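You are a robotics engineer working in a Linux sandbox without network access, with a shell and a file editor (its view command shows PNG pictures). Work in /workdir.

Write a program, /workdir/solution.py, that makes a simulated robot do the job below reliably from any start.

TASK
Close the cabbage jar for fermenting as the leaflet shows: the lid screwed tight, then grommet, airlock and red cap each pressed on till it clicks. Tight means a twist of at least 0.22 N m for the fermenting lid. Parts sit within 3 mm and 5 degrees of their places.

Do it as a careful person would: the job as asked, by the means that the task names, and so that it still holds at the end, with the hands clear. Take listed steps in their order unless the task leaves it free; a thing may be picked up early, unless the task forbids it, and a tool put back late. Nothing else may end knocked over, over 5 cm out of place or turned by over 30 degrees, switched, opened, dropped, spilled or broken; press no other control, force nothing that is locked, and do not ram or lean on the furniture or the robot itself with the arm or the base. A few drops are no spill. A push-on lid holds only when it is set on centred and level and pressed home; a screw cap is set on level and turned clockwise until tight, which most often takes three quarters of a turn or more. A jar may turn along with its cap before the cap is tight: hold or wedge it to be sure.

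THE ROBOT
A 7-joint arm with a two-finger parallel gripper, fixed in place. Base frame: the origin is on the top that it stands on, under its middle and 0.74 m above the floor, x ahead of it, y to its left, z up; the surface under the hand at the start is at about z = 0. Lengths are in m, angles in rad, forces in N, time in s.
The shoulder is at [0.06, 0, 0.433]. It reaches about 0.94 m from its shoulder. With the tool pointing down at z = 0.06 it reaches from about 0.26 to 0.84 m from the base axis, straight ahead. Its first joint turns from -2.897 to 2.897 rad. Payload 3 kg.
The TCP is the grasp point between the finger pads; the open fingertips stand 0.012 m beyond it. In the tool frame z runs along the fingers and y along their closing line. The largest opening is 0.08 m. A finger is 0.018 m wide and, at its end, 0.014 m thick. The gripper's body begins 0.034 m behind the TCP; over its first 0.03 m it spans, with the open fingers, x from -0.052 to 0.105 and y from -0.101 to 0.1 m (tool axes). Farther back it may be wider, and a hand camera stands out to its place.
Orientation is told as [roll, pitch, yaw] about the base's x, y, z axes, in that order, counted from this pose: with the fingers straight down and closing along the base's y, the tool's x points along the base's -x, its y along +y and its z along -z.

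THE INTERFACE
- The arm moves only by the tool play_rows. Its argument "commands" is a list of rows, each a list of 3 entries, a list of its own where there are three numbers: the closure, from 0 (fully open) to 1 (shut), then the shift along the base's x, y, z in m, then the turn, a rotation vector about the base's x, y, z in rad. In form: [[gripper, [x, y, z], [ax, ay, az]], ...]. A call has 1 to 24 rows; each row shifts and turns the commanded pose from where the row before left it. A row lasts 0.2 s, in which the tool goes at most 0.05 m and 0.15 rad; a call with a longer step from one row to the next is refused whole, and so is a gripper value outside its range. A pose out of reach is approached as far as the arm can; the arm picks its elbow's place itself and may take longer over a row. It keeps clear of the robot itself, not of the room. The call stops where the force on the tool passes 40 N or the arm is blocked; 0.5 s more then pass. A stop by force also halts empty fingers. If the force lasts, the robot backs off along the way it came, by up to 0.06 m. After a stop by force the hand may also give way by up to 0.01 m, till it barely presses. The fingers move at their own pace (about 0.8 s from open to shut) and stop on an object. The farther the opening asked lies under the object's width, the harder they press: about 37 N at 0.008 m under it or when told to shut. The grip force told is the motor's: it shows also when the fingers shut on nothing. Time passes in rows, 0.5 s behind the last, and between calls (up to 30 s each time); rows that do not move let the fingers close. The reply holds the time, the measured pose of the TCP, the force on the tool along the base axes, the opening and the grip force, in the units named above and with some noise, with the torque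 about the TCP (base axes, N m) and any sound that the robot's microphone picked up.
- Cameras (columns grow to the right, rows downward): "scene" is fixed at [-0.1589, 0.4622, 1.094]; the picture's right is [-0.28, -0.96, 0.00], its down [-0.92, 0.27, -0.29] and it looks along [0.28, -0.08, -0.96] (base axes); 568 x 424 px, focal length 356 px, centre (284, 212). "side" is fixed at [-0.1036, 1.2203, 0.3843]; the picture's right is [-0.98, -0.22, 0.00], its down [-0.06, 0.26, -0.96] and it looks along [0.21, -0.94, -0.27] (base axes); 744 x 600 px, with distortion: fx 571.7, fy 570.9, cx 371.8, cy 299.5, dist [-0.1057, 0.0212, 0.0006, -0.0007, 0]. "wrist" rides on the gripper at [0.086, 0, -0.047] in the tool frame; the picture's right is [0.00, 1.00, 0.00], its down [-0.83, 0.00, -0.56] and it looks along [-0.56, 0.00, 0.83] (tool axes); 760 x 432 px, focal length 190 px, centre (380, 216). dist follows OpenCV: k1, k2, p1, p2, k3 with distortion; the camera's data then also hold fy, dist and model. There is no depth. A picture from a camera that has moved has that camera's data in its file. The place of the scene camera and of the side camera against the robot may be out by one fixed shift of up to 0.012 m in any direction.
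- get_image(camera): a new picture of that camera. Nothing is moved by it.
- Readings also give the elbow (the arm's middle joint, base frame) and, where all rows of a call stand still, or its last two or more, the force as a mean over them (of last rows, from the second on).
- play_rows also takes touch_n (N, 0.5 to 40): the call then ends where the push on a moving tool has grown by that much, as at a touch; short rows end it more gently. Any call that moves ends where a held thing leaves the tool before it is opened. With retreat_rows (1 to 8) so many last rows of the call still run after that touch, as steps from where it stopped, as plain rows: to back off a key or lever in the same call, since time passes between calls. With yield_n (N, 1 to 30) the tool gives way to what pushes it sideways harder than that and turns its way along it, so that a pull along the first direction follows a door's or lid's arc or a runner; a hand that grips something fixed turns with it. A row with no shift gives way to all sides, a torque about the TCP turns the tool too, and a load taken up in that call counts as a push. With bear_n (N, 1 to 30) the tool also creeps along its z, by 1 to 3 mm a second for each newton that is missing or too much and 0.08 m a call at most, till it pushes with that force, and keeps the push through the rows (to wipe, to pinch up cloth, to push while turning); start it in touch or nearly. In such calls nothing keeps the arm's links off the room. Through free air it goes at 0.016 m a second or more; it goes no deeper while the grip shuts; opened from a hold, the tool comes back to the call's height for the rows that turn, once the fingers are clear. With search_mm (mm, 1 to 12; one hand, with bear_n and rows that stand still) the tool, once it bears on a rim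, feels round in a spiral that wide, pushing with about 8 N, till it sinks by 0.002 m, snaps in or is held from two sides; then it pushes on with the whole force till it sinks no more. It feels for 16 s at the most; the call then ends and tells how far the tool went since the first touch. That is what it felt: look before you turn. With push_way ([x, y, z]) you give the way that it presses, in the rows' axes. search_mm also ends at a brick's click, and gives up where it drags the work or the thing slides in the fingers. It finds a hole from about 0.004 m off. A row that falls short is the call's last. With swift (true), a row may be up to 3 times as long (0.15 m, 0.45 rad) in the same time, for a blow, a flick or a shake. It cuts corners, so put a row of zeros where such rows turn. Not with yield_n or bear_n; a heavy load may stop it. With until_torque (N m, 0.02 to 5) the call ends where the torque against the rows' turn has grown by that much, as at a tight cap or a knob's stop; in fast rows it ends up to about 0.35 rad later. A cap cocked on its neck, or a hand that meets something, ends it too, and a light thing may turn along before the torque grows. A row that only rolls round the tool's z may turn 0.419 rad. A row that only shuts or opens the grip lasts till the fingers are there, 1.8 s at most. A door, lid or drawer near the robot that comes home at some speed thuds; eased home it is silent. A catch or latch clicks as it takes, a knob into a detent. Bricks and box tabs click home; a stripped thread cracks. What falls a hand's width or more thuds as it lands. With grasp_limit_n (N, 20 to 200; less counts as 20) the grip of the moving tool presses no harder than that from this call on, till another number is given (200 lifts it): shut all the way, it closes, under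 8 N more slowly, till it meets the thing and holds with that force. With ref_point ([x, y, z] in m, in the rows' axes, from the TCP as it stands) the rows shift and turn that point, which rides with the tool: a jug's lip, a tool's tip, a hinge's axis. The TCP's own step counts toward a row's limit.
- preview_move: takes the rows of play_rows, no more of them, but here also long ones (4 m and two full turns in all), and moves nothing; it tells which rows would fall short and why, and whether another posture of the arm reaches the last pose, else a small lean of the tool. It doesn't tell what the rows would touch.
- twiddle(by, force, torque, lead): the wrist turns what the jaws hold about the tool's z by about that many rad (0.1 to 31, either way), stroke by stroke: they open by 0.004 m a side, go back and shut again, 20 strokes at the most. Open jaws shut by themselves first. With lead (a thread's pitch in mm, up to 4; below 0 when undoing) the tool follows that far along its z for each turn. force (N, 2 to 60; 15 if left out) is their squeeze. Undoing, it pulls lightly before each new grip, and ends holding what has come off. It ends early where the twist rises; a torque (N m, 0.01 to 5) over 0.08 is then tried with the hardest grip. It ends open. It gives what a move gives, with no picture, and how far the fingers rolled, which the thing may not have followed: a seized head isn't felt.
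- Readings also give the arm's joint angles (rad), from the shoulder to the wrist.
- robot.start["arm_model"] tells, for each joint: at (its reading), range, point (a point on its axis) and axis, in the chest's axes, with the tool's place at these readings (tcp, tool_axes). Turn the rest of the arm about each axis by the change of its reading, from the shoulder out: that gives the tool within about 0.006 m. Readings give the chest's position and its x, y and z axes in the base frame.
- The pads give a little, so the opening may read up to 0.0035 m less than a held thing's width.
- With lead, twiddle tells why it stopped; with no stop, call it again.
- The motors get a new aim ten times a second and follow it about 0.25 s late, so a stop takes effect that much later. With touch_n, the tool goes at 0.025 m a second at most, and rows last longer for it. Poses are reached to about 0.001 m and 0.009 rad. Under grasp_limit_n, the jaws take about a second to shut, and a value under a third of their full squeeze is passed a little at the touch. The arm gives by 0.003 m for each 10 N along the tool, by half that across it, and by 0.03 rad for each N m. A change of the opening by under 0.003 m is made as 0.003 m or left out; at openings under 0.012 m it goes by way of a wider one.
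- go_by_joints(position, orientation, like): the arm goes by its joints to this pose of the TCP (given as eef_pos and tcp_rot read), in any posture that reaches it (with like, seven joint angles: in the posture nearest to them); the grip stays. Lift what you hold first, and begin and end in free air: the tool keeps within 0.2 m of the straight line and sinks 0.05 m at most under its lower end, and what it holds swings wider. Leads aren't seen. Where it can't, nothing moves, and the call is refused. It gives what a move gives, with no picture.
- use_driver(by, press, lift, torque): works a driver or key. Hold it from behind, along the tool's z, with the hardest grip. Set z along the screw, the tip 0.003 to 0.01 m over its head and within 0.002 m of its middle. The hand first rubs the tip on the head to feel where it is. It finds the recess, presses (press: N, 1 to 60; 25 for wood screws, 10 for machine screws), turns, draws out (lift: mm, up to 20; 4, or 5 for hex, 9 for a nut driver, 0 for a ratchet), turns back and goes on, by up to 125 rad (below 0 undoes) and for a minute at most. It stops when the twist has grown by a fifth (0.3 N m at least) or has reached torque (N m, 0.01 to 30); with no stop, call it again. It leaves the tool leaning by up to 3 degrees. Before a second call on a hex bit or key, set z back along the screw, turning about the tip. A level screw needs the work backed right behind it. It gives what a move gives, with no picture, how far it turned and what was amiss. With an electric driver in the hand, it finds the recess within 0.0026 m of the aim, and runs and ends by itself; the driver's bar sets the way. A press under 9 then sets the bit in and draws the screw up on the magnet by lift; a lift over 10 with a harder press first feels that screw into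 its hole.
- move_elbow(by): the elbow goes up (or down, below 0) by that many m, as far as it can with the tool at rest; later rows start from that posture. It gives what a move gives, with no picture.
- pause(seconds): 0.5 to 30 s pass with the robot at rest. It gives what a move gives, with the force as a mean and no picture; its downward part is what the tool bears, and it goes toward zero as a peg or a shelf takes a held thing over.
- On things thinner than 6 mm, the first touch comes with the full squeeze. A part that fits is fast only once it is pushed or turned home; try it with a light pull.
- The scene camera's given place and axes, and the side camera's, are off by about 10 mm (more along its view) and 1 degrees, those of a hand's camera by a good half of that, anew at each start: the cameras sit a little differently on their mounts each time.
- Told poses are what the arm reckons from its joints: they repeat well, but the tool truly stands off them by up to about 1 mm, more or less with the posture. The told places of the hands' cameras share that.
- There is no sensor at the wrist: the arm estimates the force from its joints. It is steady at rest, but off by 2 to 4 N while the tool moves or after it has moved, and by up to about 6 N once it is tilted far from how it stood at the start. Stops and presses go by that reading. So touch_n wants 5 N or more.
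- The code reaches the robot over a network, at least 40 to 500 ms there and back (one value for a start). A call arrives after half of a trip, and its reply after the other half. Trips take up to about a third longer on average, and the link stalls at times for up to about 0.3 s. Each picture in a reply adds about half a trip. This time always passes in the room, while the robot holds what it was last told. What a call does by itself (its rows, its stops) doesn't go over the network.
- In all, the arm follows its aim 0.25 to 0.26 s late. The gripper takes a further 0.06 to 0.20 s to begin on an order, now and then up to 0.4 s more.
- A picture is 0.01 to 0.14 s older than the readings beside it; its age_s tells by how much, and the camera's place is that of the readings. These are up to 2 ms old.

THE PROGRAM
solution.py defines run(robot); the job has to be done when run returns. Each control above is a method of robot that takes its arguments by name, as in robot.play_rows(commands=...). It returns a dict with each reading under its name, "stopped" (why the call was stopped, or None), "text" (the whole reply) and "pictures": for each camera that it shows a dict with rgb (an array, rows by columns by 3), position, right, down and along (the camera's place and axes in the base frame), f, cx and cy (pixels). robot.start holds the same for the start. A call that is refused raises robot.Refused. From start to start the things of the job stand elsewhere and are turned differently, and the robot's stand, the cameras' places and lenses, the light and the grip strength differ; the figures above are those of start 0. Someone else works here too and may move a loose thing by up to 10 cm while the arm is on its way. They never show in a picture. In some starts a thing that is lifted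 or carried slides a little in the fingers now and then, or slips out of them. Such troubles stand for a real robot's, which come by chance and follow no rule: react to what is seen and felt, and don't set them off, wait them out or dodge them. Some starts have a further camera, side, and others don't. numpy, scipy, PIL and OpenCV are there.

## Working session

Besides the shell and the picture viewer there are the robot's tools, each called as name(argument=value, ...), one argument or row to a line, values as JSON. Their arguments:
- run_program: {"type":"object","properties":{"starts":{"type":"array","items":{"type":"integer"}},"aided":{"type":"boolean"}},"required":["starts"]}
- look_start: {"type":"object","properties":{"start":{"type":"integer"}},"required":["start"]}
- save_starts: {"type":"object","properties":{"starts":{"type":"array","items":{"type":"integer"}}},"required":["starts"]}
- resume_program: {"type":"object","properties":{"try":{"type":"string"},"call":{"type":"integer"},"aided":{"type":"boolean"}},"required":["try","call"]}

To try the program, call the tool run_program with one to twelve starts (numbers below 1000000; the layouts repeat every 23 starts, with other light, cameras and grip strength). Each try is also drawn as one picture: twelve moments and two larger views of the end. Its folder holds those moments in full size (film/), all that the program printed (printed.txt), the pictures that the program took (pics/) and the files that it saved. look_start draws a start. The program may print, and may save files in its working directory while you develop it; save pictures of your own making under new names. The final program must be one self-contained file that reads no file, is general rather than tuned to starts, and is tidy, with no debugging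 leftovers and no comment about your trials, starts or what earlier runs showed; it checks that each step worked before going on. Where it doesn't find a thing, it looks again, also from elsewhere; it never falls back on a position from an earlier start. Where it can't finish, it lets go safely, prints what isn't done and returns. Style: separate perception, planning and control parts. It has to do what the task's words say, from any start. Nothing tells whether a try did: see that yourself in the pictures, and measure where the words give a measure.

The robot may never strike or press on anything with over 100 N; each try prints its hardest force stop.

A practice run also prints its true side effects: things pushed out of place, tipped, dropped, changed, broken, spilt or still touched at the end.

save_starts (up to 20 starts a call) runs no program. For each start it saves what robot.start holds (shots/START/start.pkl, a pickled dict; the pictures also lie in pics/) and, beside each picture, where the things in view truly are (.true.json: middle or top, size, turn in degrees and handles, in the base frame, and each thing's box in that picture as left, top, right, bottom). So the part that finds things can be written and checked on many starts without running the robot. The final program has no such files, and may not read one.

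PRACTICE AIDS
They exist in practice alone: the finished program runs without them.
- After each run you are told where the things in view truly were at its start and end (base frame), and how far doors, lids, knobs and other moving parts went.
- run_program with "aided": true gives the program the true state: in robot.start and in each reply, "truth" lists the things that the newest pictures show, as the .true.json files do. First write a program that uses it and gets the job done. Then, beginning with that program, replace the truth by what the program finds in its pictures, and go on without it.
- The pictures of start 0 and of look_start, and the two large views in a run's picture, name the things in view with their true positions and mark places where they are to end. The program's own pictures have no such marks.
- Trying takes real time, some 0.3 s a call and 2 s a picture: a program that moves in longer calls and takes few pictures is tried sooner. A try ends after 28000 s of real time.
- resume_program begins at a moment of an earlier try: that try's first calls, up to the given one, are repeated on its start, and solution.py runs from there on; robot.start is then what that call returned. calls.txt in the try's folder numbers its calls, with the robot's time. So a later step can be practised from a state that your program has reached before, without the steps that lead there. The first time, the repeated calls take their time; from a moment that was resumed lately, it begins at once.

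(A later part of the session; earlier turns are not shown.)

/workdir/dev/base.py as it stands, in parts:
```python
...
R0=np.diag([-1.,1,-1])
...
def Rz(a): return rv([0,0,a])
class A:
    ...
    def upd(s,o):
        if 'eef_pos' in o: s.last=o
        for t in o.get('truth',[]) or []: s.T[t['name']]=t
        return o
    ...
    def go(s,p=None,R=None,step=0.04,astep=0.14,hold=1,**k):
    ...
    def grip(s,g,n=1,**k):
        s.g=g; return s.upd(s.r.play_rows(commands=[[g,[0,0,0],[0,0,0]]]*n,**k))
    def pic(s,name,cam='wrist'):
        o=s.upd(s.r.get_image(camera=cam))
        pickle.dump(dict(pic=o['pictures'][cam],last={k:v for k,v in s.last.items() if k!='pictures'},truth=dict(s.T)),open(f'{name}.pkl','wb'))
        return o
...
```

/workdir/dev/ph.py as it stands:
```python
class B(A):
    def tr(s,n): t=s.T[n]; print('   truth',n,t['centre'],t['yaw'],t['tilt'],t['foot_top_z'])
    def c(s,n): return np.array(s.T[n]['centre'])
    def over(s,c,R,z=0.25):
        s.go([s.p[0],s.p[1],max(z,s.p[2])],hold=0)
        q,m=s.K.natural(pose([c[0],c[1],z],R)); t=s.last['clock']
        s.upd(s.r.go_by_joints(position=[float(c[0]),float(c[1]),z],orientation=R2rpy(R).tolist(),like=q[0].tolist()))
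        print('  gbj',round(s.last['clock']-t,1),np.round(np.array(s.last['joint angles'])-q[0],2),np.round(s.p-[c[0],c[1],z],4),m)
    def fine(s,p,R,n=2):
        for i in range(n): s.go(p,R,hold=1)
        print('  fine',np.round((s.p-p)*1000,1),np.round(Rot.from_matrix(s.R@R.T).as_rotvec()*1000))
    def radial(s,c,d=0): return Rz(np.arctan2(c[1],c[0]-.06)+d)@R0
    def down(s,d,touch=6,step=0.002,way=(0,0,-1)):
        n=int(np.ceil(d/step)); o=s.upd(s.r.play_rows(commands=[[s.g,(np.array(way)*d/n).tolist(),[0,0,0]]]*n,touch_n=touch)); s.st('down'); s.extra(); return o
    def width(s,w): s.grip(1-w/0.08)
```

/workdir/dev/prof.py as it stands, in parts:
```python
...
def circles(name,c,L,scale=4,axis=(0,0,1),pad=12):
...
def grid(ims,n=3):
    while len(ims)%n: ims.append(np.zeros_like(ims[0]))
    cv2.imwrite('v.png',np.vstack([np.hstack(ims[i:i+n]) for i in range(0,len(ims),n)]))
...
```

resume_program(
  try="runs/008_start20",
  call=126,
  aided=true,
)

```text
start 20: the program ran to its end; ended at 189 s after 54 calls; force stops 8, the hardest at 42 N; side effects: kraut lid is still touched; picture: runs/009_start20/film.png
truly, at the start (base frame, m): cabbage jar middle [0.384, 0.086, 0.075], turned -84.0 degrees; cabbage follower middle [0.231, 0.268, 0.023], turned -147.0 degrees; stoneware weight middle [0.238, 0.513, 0.014], turned -165.0 degrees; jar gasket middle [0.444, 0.363, 0.018], turned -51.0 degrees; airlock bell middle [0.249, -0.266, 0.018], turned -43.0 degrees; fermenting lid middle [0.402, -0.11, 0.019], turned -124.0 degrees; lid grommet middle [0.36, -0.256, 0.009], turned -103.0 degrees; airlock body middle [0.244, 0.103, 0.018], turned -162.0 degrees; airlock cap middle [0.395, -0.325, 0.006], turned 140.0 degrees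; sauerkraut leaflet middle [0.621, -0.236, 0.133], turned -88.0 degrees; airlock block middle [0.26, -0.11, 0.012], turned -90.0 degrees
truly, at the end (base frame, m): cabbage jar middle [0.389, 0.07, 0.075], turned -113.0 degrees; cabbage follower middle [0.389, 0.069, 0.115], turned 141.0 degrees; stoneware weight middle [0.387, 0.069, 0.111], turned 114.0 degrees; jar gasket middle [0.389, 0.07, 0.132], turned -104.0 degrees; airlock bell middle [0.249, -0.266, 0.018], turned -43.0 degrees; fermenting lid middle [0.389, 0.07, 0.153], turned 142.0 degrees; lid grommet middle [0.36, -0.256, 0.009], turned -103.0 degrees; airlock body middle [0.244, 0.103, 0.018], turned -162.0 degrees; airlock cap middle [0.395, -0.325, 0.006], turned 140.0 degrees; airlock block middle [0.26, -0.11, 0.012], turned -90.0 degrees; gasket rest middle [0.451, 0.354, 0.008], turned -51.0 degrees; sauerkraut leaflet middle [0.621, -0.236, 0.133], turned -88.0 degrees

   truth fermenting lid [0.385, 0.086, 0.153] -176.0 0 [0.134, 0.172]
-92.0
STOP stopped in row 2: the force on the tool passed its limit at 42 N (the readings are from after the stop); the commanded pose is now the measured one
press t 156.9 p [0.3847, 0.0856, 0.1686] r [0.002, 0.0, 0.55] F [3.9, 0.9, -5.6] M [-0.09, -0.29, -0.08] w 0.0386 ff 34.2 stop stopped in row 2: the force on the tool passed its limit at 42 N (the readings are from after the stop); the commanded pose is now the measured one
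[0.3848, 0.0857, 0.1686] 28.7 [0.9, 0.3, 1.6] [-0.04, -0.04, 0.19] 0.0384 -179.0 -92.0 []
[0.3848, 0.0857, 0.1685] 25.8 [-1.9, -1.8, 5.2] [0.14, -0.17, 0.03] 0.0384 178.0 -92.0 []
[0.3847, 0.0857, 0.1685] 23.3 [-0.9, 0.9, 1.1] [0.03, -0.14, 0.1] 0.0384 176.0 -92.0 []
[0.3847, 0.0857, 0.1684] 20.4 [-2.1, -1.3, 3.8] [0.14, -0.25, -0.06] 0.0384 173.0 -92.0 []
[0.3847, 0.0857, 0.1684] 17.6 [-2.0, -1.8, 4.2] [0.17, 0.02, 0.24] 0.0384 171.0 -92.0 []
[0.3847, 0.0857, 0.1684] 14.7 [-2.7, 0.4, 0.1] [0.04, -0.2, 0.25] 0.0384 168.0 -92.0 []
[0.3847, 0.0857, 0.1684] 11.8 [-2.0, 1.2, 0.4] [-0.06, -0.23, 0.31] 0.0384 165.0 -92.0 []
[0.3846, 0.0858, 0.1683] 8.7 [-1.3, -1.3, 1.2] [0.0, -0.25, 0.01] 0.0384 165.0 -92.0 []
[0.3847, 0.0858, 0.1683] 6.1 [-3.8, -1.9, 8.9] [0.07, 0.02, 0.1] 0.0382 164.0 -92.0 []
[0.3849, 0.0858, 0.1683] 2.5 [-9.1, -5.2, 27.7] [0.57, 0.35, -0.1] 0.0379 164.0 -92.0 []
[0.3855, 0.0854, 0.1685] -0.1 [-4.1, -5.5, 12.4] [0.78, -0.23, -0.34] 0.0374 164.0 -93.0 []
[0.3851, 0.0843, 0.1684] -2.7 [1.2, -2.7, -1.3] [0.08, -0.07, 0.05] 0.0374 162.0 -94.0 []
[0.3842, 0.0851, 0.1686] -5.8 [-1.7, -3.1, 0.5] [-0.23, -0.04, -0.21] 0.0374 159.0 -96.0 []
[0.3841, 0.0844, 0.1688] -6.9 [2.0, 6.5, -13.5] [-0.04, -0.14, 0.11] 0.0377 158.0 -97.0 []
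[0.3836, 0.0835, 0.1686] -9.8 [2.3, 0.8, -10.2] [0.12, -0.22, -0.02] 0.0374 156.0 -99.0 []
[0.3842, 0.0831, 0.1686] -10.8 [1.1, 1.9, -13.9] [0.47, -0.04, 0.14] 0.0374 154.0 -101.0 []
[0.3858, 0.0791, 0.1685] -12.2 [-7.1, 1.6, 15.8] [-1.19, 0.61, -0.1] 0.0374 153.0 -102.0 []
[0.3871, 0.0766, 0.1686] -14.0 [3.3, 2.0, -11.6] [0.12, -0.32, -0.1] 0.0374 151.0 -104.0 []
[0.3874, 0.0753, 0.1684] -16.0 [-6.7, 2.2, 16.6] [-1.17, 0.69, -0.3] 0.0377 149.0 -107.0 []
[0.3896, 0.0713, 0.1684] -17.2 [-3.9, -3.3, 6.4] [0.32, -0.31, -0.38] 0.0374 148.0 -108.0 []
[0.3893, 0.0706, 0.1685] -20.0 [2.1, 2.4, -14.0] [0.03, -0.03, -0.02] 0.0374 145.0 -110.0 []
[0.3899, 0.0707, 0.1683] -22.8 [-10.0, -3.9, 27.9] [1.15, -0.38, -0.45] 0.0377 143.0 -113.0 []
```

```bash
cd /workdir; cat src/a_geometry.py src/c_kin.py dev/base.py dev/ph.py > solution.py; cat >> solution.py <<'E'
def run(robot):
    a=B(robot); a.g=1; n='fermenting lid'
    def rep(tag):
        o=a.last; a.pic('x'); print(tag,o['eef_pos'],round(np.degrees(o['tcp_rot'][2]),1),o['contact_force'],o['wrist_torque'],o['gripper_width'],'lid',a.T[n]['yaw'],'jar',a.T['cabbage jar']['yaw'],'rel',(a.T[n]['yaw']-a.T['cabbage jar']['yaw'])%360,a.T['cabbage jar']['centre'][:2],(o['stopped'] or '')[:50])
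    rep('0')
    a.width(0.06); a.go([0.3845,0.086,0.172]); rep('open')
    a.go([0.3845,0.086,0.172],Rz(np.radians(a.T[n]['yaw']+15+180))@R0,astep=0.3)
    a.grip(1.0); rep('grip')
    for tq in (0.1,0.15,0.2,0.25,0.3,0.35,0.4,0.5):
        for k in range(3):
            o=a.upd(robot.play_rows(commands=[[1,[0,0,-0.02/6.283*0.004],[0,0,-0.02]]]*24,until_torque=tq))
            if o['stopped'] or k==2: rep(f'tq{tq}')
            if o['stopped']: break
        a.upd(robot.pause(seconds=1)); print('    ',a.last['wrist_torque'])
        a.upd(robot.play_rows(commands=[[1,[0,0,0.05/6.283*0.004],[0,0,0.05]]]*9)); 
        a.upd(robot.play_rows(commands=[[1,[0,0,0],[0,0,-0.02]]]*2)); rep('  back')
E
```

```text
(no output)
```

resume_program(
  try="runs/008_start20",
  call=124,
  aided=true,
)

```text
start 20: the program ran to its end; ended at 306 s after 66 calls; force stops 0; side effects: kraut lid is still touched; picture: runs/010_start20/film.png
truly, at the start (base frame, m): cabbage jar middle [0.384, 0.086, 0.075], turned -84.0 degrees; cabbage follower middle [0.231, 0.268, 0.023], turned -147.0 degrees; stoneware weight middle [0.238, 0.513, 0.014], turned -165.0 degrees; jar gasket middle [0.444, 0.363, 0.018], turned -51.0 degrees; airlock bell middle [0.249, -0.266, 0.018], turned -43.0 degrees; fermenting lid middle [0.402, -0.11, 0.019], turned -124.0 degrees; lid grommet middle [0.36, -0.256, 0.009], turned -103.0 degrees; airlock body middle [0.244, 0.103, 0.018], turned -162.0 degrees; airlock cap middle [0.395, -0.325, 0.006], turned 140.0 degrees; sauerkraut leaflet middle [0.621, -0.236, 0.133], turned -88.0 degrees; airlock block middle [0.26, -0.11, 0.012], turned -90.0 degrees
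truly, at the end (base frame, m): cabbage jar middle [0.406, 0.086, 0.078], turned 108.0 degrees; cabbage follower middle [0.408, 0.086, 0.118], turned 2.0 degrees; stoneware weight middle [0.408, 0.086, 0.114], turned -25.0 degrees; jar gasket middle [0.408, 0.085, 0.135], turned 117.0 degrees; airlock bell middle [0.249, -0.266, 0.018], turned -43.0 degrees; fermenting lid middle [0.409, 0.085, 0.156], turned -2.0 degrees; lid grommet middle [0.36, -0.256, 0.009], turned -103.0 degrees; airlock body middle [0.244, 0.103, 0.018], turned -162.0 degrees; airlock cap middle [0.395, -0.325, 0.006], turned 140.0 degrees; airlock block middle [0.26, -0.11, 0.012], turned -90.0 degrees; gasket rest middle [0.451, 0.354, 0.008], turned -51.0 degrees; sauerkraut leaflet middle [0.621, -0.236, 0.133], turned -88.0 degrees

tq0.1 [0.3847, 0.0855, 0.1724] 34.2 [0.7, 0.4, 2.0] [-0.04, 0.22, 0.03] 0.0374 lid -160.0 jar -92.0 rel 292.0 [0.385, 0.086] stopped in row 6: the torque grew by the amount as
     [-0.12, 0.19, -0.15]
  back [0.3848, 0.0853, 0.1727] 57.6 [2.4, 1.8, 0.2] [-0.07, 0.2, -0.02] 0.0374 lid -137.0 jar -92.0 rel 315.0 [0.385, 0.086] 
tq0.15 [0.3846, 0.0847, 0.1718] 14.7 [-0.8, 1.0, -0.7] [-0.06, 0.05, 0.1] 0.0374 lid 180.0 jar -94.0 rel 274.0 [0.386, 0.085] stopped in row 14: the torque grew by the amount a
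     [-0.2, 0.05, -0.04]
  back [0.3847, 0.0845, 0.1721] 38.3 [2.3, -0.7, -0.6] [0.09, 0.25, 0.04] 0.0374 lid -157.0 jar -94.0 rel 297.0 [0.386, 0.085] 
tq0.2 [0.385, 0.0837, 0.1717] 12.8 [-0.6, -1.5, 1.4] [0.18, -0.22, -0.22] 0.0374 lid 178.0 jar -95.0 rel 273.0 [0.386, 0.084] stopped in row 24: the torque grew by the amount a
     [0.07, -0.34, -0.24]
  back [0.3851, 0.0834, 0.172] 36.2 [1.0, 2.2, 0.3] [-0.13, 0.04, 0.08] 0.0374 lid -159.0 jar -95.0 rel 296.0 [0.386, 0.084] 
tq0.25 [0.3842, 0.0842, 0.1709] -24.9 [2.2, 1.9, -3.2] [-0.17, 0.18, 0.21] 0.0374 lid 141.0 jar -118.0 rel 259.0 [0.386, 0.084] stopped in row 7: the torque grew by the amount as
     [-0.34, 0.1, -0.11]
  back [0.384, 0.0843, 0.1706] -1.4 [-2.5, 0.8, 0.6] [0.13, 0.14, -0.05] 0.0374 lid 164.0 jar -106.0 rel 270.0 [0.385, 0.085] 
tq0.3 [0.384, 0.0844, 0.1698] -84.2 [-3.8, -1.4, 0.5] [0.07, -0.05, -0.15] 0.0374 lid 81.0 jar -176.0 rel 257.0 [0.384, 0.084] 
     [-0.1, 0.47, -0.06]
  back [0.3837, 0.084, 0.1702] -60.7 [-2.6, -1.1, -10.7] [0.63, -0.41, 0.08] 0.0374 lid 104.0 jar -167.0 rel 271.0 [0.384, 0.084] 
tq0.35 [0.3845, 0.0841, 0.1699] -143.0 [2.5, -2.2, -4.3] [-0.09, 0.14, 0.16] 0.0374 lid 23.0 jar 131.0 rel 252.0 [0.385, 0.084] 
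     [0.11, 0.12, 0.07]
  back [0.3845, 0.0842, 0.1702] -119.9 [2.6, 0.3, -3.1] [0.02, 0.04, 0.12] 0.0374 lid 45.0 jar 134.0 rel 271.0 [0.385, 0.084] 
tq0.4 [0.3987, 0.0847, 0.1745] -164.8 [-6.0, 1.8, -4.6] [-0.34, 0.21, -0.16] 0.0374 lid 1.0 jar 111.0 rel 250.0 [0.393, 0.088] 
     [-0.29, 0.2, -0.19]
  back [0.3992, 0.0825, 0.1747] -141.8 [-1.8, -4.0, -5.2] [-0.29, -0.09, -0.14] 0.0374 lid 23.0 jar 132.0 rel 251.0 [0.396, 0.079] 
tq0.5 [0.4123, 0.0844, 0.1757] 169.5 [7.0, 3.5, 3.6] [-0.42, 0.13, 0.04] 0.0374 lid -24.0 jar 85.0 rel 251.0 [0.417, 0.087] stopped in row 19: the torque grew by the amount a
     [-0.46, 0.14, -0.01]
  back [0.4088, 0.0837, 0.1753] -167.4 [-6.3, 1.4, -3.1] [-0.54, 0.06, -0.23] 0.0374 lid -2.0 jar 108.0 rel 250.0 [0.406, 0.086]
```

```bash
cd /workdir; cat src/a_geometry.py src/c_kin.py dev/base.py dev/ph.py > solution.py; cat >> solution.py <<'E'
def run(robot):
    a=B(robot); a.g=1; n='fermenting lid'
    def rep(tag):
        o=a.last; a.pic('x'); print(tag,o['eef_pos'],round(np.degrees(o['tcp_rot'][2]),1),o['contact_force'],o['wrist_torque'],o['gripper_width'],'jar',a.T['cabbage jar']['yaw'],'rel',(a.T[n]['yaw']-a.T['cabbage jar']['yaw'])%360,a.T['cabbage jar']['centre'],(o['stopped'] or '')[11:40],[(k,o[k]) for k in o if 'sound' in k or 'hear' in k])
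    a.width(0.06); a.go([0.3845,0.086,0.172]); rep('open')
    a.go([0.3845,0.086,0.172],Rz(np.radians(a.T[n]['yaw']+15+240))@R0,astep=0.3)
    a.width(0.044); a.down(0.008,step=0.001)
    a.grip(1.0); rep('grip')
    o=a.upd(robot.play_rows(commands=[[1,[0,0,0],[0,0,0]]]*10,bear_n=25)); rep('bear')
    for tq in (0.15,0.2,0.3,0.4,0.5,0.6,0.8):
        for k in range(2):
            o=a.upd(robot.play_rows(commands=[[1,[0,0,0],[0,0,-0.02]]]*24,until_torque=tq,bear_n=25))
            rep(f'tq{tq}')
            if o['stopped']: break
        a.upd(robot.play_rows(commands=[[1,[0,0,0],[0,0,0.05]]]*9,bear_n=25)); 
        a.upd(robot.play_rows(commands=[[1,[0,0,0],[0,0,-0.02]]]*2,bear_n=25)); rep('  back')
E
```

```text
(no output)
```

resume_program(
  try="runs/008_start20",
  call=124,
  aided=true,
)

```text
start 20: the program ran to its end; ended at 235 s after 49 calls; force stops 0; side effects: kraut lid is still touched; picture: runs/011_start20/film.png
truly, at the start (base frame, m): cabbage jar middle [0.384, 0.086, 0.075], turned -84.0 degrees; cabbage follower middle [0.231, 0.268, 0.023], turned -147.0 degrees; stoneware weight middle [0.238, 0.513, 0.014], turned -165.0 degrees; jar gasket middle [0.444, 0.363, 0.018], turned -51.0 degrees; airlock bell middle [0.249, -0.266, 0.018], turned -43.0 degrees; fermenting lid middle [0.402, -0.11, 0.019], turned -124.0 degrees; lid grommet middle [0.36, -0.256, 0.009], turned -103.0 degrees; airlock body middle [0.244, 0.103, 0.018], turned -162.0 degrees; airlock cap middle [0.395, -0.325, 0.006], turned 140.0 degrees; sauerkraut leaflet middle [0.621, -0.236, 0.133], turned -88.0 degrees; airlock block middle [0.26, -0.11, 0.012], turned -90.0 degrees
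truly, at the end (base frame, m): cabbage jar middle [0.385, 0.086, 0.075], turned -92.0 degrees; cabbage follower middle [0.386, 0.086, 0.115], turned 162.0 degrees; stoneware weight middle [0.385, 0.085, 0.111], turned 136.0 degrees; jar gasket middle [0.386, 0.086, 0.132], turned -82.0 degrees; airlock bell middle [0.249, -0.266, 0.018], turned -43.0 degrees; fermenting lid middle [0.385, 0.086, 0.153], turned -179.0 degrees; lid grommet middle [0.36, -0.256, 0.009], turned -103.0 degrees; airlock body middle [0.244, 0.103, 0.018], turned -162.0 degrees; airlock cap middle [0.395, -0.325, 0.006], turned 140.0 degrees; airlock block middle [0.26, -0.11, 0.012], turned -90.0 degrees; gasket rest middle [0.451, 0.354, 0.008], turned -51.0 degrees; sauerkraut leaflet middle [0.621, -0.236, 0.133], turned -88.0 degrees
ol got"]
grip [0.3849, 0.0868, 0.1693] 98.9 [2.4, 0.6, 1.1] [-0.08, -0.16, 0.08] 0.0374 jar -92.0 rel 296.0 [0.385, 0.086, 0.075]  []
bear [0.3849, 0.0868, 0.1691] 98.9 [-4.0, -1.0, 27.2] [-0.09, 0.21, 0.05] 0.0374 jar -92.0 rel 296.0 [0.385, 0.086, 0.075]  []
tq0.15 [0.3852, 0.0869, 0.169] 87.2 [-1.6, 0.0, 5.4] [0.18, -0.21, 0.0] 0.0374 jar -92.0 rel 285.0 [0.385, 0.086, 0.075] row 12: the torque grew by th []
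  back [0.3848, 0.0867, 0.1692] 110.7 [-7.7, -1.7, 25.3] [-0.14, -0.04, -0.08] 0.0374 jar -92.0 rel 308.0 [0.385, 0.086, 0.075]  []
tq0.2 [0.3854, 0.0869, 0.1689] 83.1 [-6.7, -1.7, 26.7] [0.25, 0.32, -0.1] 0.0374 jar -92.0 rel 280.0 [0.386, 0.086, 0.075]  []
tq0.2 [0.3856, 0.0867, 0.1687] 62.6 [-3.0, -2.5, 7.7] [0.03, 0.01, -0.01] 0.0374 jar -92.0 rel 260.0 [0.385, 0.086, 0.075] row 19: the torque grew by th []
  back [0.3853, 0.0869, 0.169] 86.2 [-6.1, 0.1, 21.7] [-0.03, -0.29, -0.11] 0.0374 jar -92.0 rel 283.0 [0.385, 0.086, 0.075]  []
tq0.3 [0.3854, 0.0868, 0.1687] 63.4 [0.3, 2.3, -0.1] [-0.21, 0.2, -0.07] 0.0374 jar -92.0 rel 261.0 [0.385, 0.086, 0.075] row 22: the torque grew by th []
  back [0.3851, 0.0869, 0.169] 87.2 [-9.2, 0.6, 25.6] [0.29, 0.13, -0.15] 0.0374 jar -92.0 rel 284.0 [0.385, 0.086, 0.075]  []
tq0.4 [0.3855, 0.0868, 0.1687] 62.1 [-2.3, -2.3, 4.0] [0.42, -0.05, -0.3] 0.0374 jar -92.0 rel 259.0 [0.385, 0.086, 0.075] row 24: the torque grew by th []
  back [0.385, 0.087, 0.1688] 86.2 [-7.1, 0.0, 24.5] [0.09, 0.41, -0.11] 0.0374 jar -92.0 rel 283.0 [0.385, 0.086, 0.075]  []
tq0.5 [0.3859, 0.087, 0.1684] 59.1 [-7.6, -2.5, 27.5] [0.15, 0.09, 0.26] 0.0374 jar -92.0 rel 256.0 [0.385, 0.086, 0.075]  []
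tq0.5 [0.386, 0.0869, 0.1684] 52.6 [-3.4, -1.2, 4.9] [0.19, -0.15, -0.01] 0.0374 jar -92.0 rel 250.0 [0.385, 0.086, 0.075] row 7: the torque grew by the []
  back [0.3856, 0.0872, 0.1686] 76.2 [-7.8, -2.5, 25.1] [0.08, 0.08, 0.06] 0.0374 jar -92.0 rel 273.0 [0.385, 0.086, 0.075]  []
tq0.6 [0.3861, 0.087, 0.1684] 52.6 [-1.0, 0.2, 3.0] [0.11, -0.13, -0.04] 0.0374 jar -92.0 rel 250.0 [0.385, 0.086, 0.075] row 23: the torque grew by th []
  back [0.3857, 0.0872, 0.1686] 76.0 [-12.9, -0.8, 28.7] [0.4, 0.34, 0.16] 0.0374 jar -92.0 rel 273.0 [0.385, 0.086, 0.075]  []
tq0.8 [0.3861, 0.0871, 0.1684] 52.5 [-2.0, 0.5, 1.3] [0.01, -0.01, -0.1] 0.0374 jar -92.0 rel 250.0 [0.385, 0.086, 0.075] row 24: the torque grew by th []
  back [0.3857, 0.0873, 0.1687] 76.2 [-12.0, -0.5, 26.6] [0.15, 0.05, 0.09] 0.0374 jar -92.0 rel 273.0 [0.385, 0.086, 0.075]  []
```

```bash
cd /workdir; head -12 runs/011_start20/printed.txt | cut -c1-200
```

```text
open [0.385, 0.0854, 0.1723] -62.1 [0.1, 0.4, -0.5] [0.08, 0.15, -0.05] 0.0602 jar -92.0 rel 296.0 [0.385, 0.086, 0.075]  []
down t 150.4 p [0.3838, 0.0867, 0.1691] r [0.002, 0.0, 1.726] F [-0.8, 0.0, 1.5] M [0.06, -0.2, 0.0] w 0.0444 ff 0.1 stop stopped in row 5: the force on the tool changed by as much as was asked; the c
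    ['joint angles: [0.689, 0.079, -0.379, 2.908, 0.178, 0.164, -1.59]', "joints allow a turn about the tool's z of: [4.363, -2.269]", 'stops so far: 2, the hardest at 40 N', "stopped in row 5: the fo
grip [0.3849, 0.0868, 0.1693] 98.9 [2.4, 0.6, 1.1] [-0.08, -0.16, 0.08] 0.0374 jar -92.0 rel 296.0 [0.385, 0.086, 0.075]  []
bear [0.3849, 0.0868, 0.1691] 98.9 [-4.0, -1.0, 27.2] [-0.09, 0.21, 0.05] 0.0374 jar -92.0 rel 296.0 [0.385, 0.086, 0.075]  []
tq0.15 [0.3852, 0.0869, 0.169] 87.2 [-1.6, 0.0, 5.4] [0.18, -0.21, 0.0] 0.0374 jar -92.0 rel 285.0 [0.385, 0.086, 0.075] row 12: the torque grew by th []
  back [0.3848, 0.0867, 0.1692] 110.7 [-7.7, -1.7, 25.3] [-0.14, -0.04, -0.08] 0.0374 jar -92.0 rel 308.0 [0.385, 0.086, 0.075]  []
tq0.2 [0.3854, 0.0869, 0.1689] 83.1 [-6.7, -1.7, 26.7] [0.25, 0.32, -0.1] 0.0374 jar -92.0 rel 280.0 [0.386, 0.086, 0.075]  []
tq0.2 [0.3856, 0.0867, 0.1687] 62.6 [-3.0, -2.5, 7.7] [0.03, 0.01, -0.01] 0.0374 jar -92.0 rel 260.0 [0.385, 0.086, 0.075] row 19: the torque grew by th []
  back [0.3853, 0.0869, 0.169] 86.2 [-6.1, 0.1, 21.7] [-0.03, -0.29, -0.11] 0.0374 jar -92.0 rel 283.0 [0.385, 0.086, 0.075]  []
tq0.3 [0.3854, 0.0868, 0.1687] 63.4 [0.3, 2.3, -0.1] [-0.21, 0.2, -0.07] 0.0374 jar -92.0 rel 261.0 [0.385, 0.086, 0.075] row 22: the torque grew by th []
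  back [0.3851, 0.0869, 0.169] 87.2 [-9.2, 0.6, 25.6] [0.29, 0.13, -0.15] 0.0374 jar -92.0 rel 284.0 [0.385, 0.086, 0.075]  []
```

```bash
cd /workdir/dev; cat > prof2.py <<'E'
from prof import *
ax=np.array([np.cos(np.radians(28)),np.sin(np.radians(28)),0]); c=np.array([.206,.41,.018])-ax*.039
B=[(.004,0),(.005,.002),(.005,.022),(.018,.022),(.018,.078)]
G=[(.008,0),(.008,.012),(.0125,.012),(.0125,.018),(.0055,.018)]
grid([circles('body1',c,B,axis=ax),circles('body2',c,B,axis=ax),circles('lid2',[.392,.268,0],[(.0193,.038),(.008,.038),(.07,.02)]),circles('body1',[.276,.564,0],G,pad=5),circles('grommet0',[.276,.564,0],G,pad=5),circles('cap1',[.45,.084,0],[(.021,0),(.021,.012)],pad=5)])
E
python3 prof2.py
```

```text
(no output)
```

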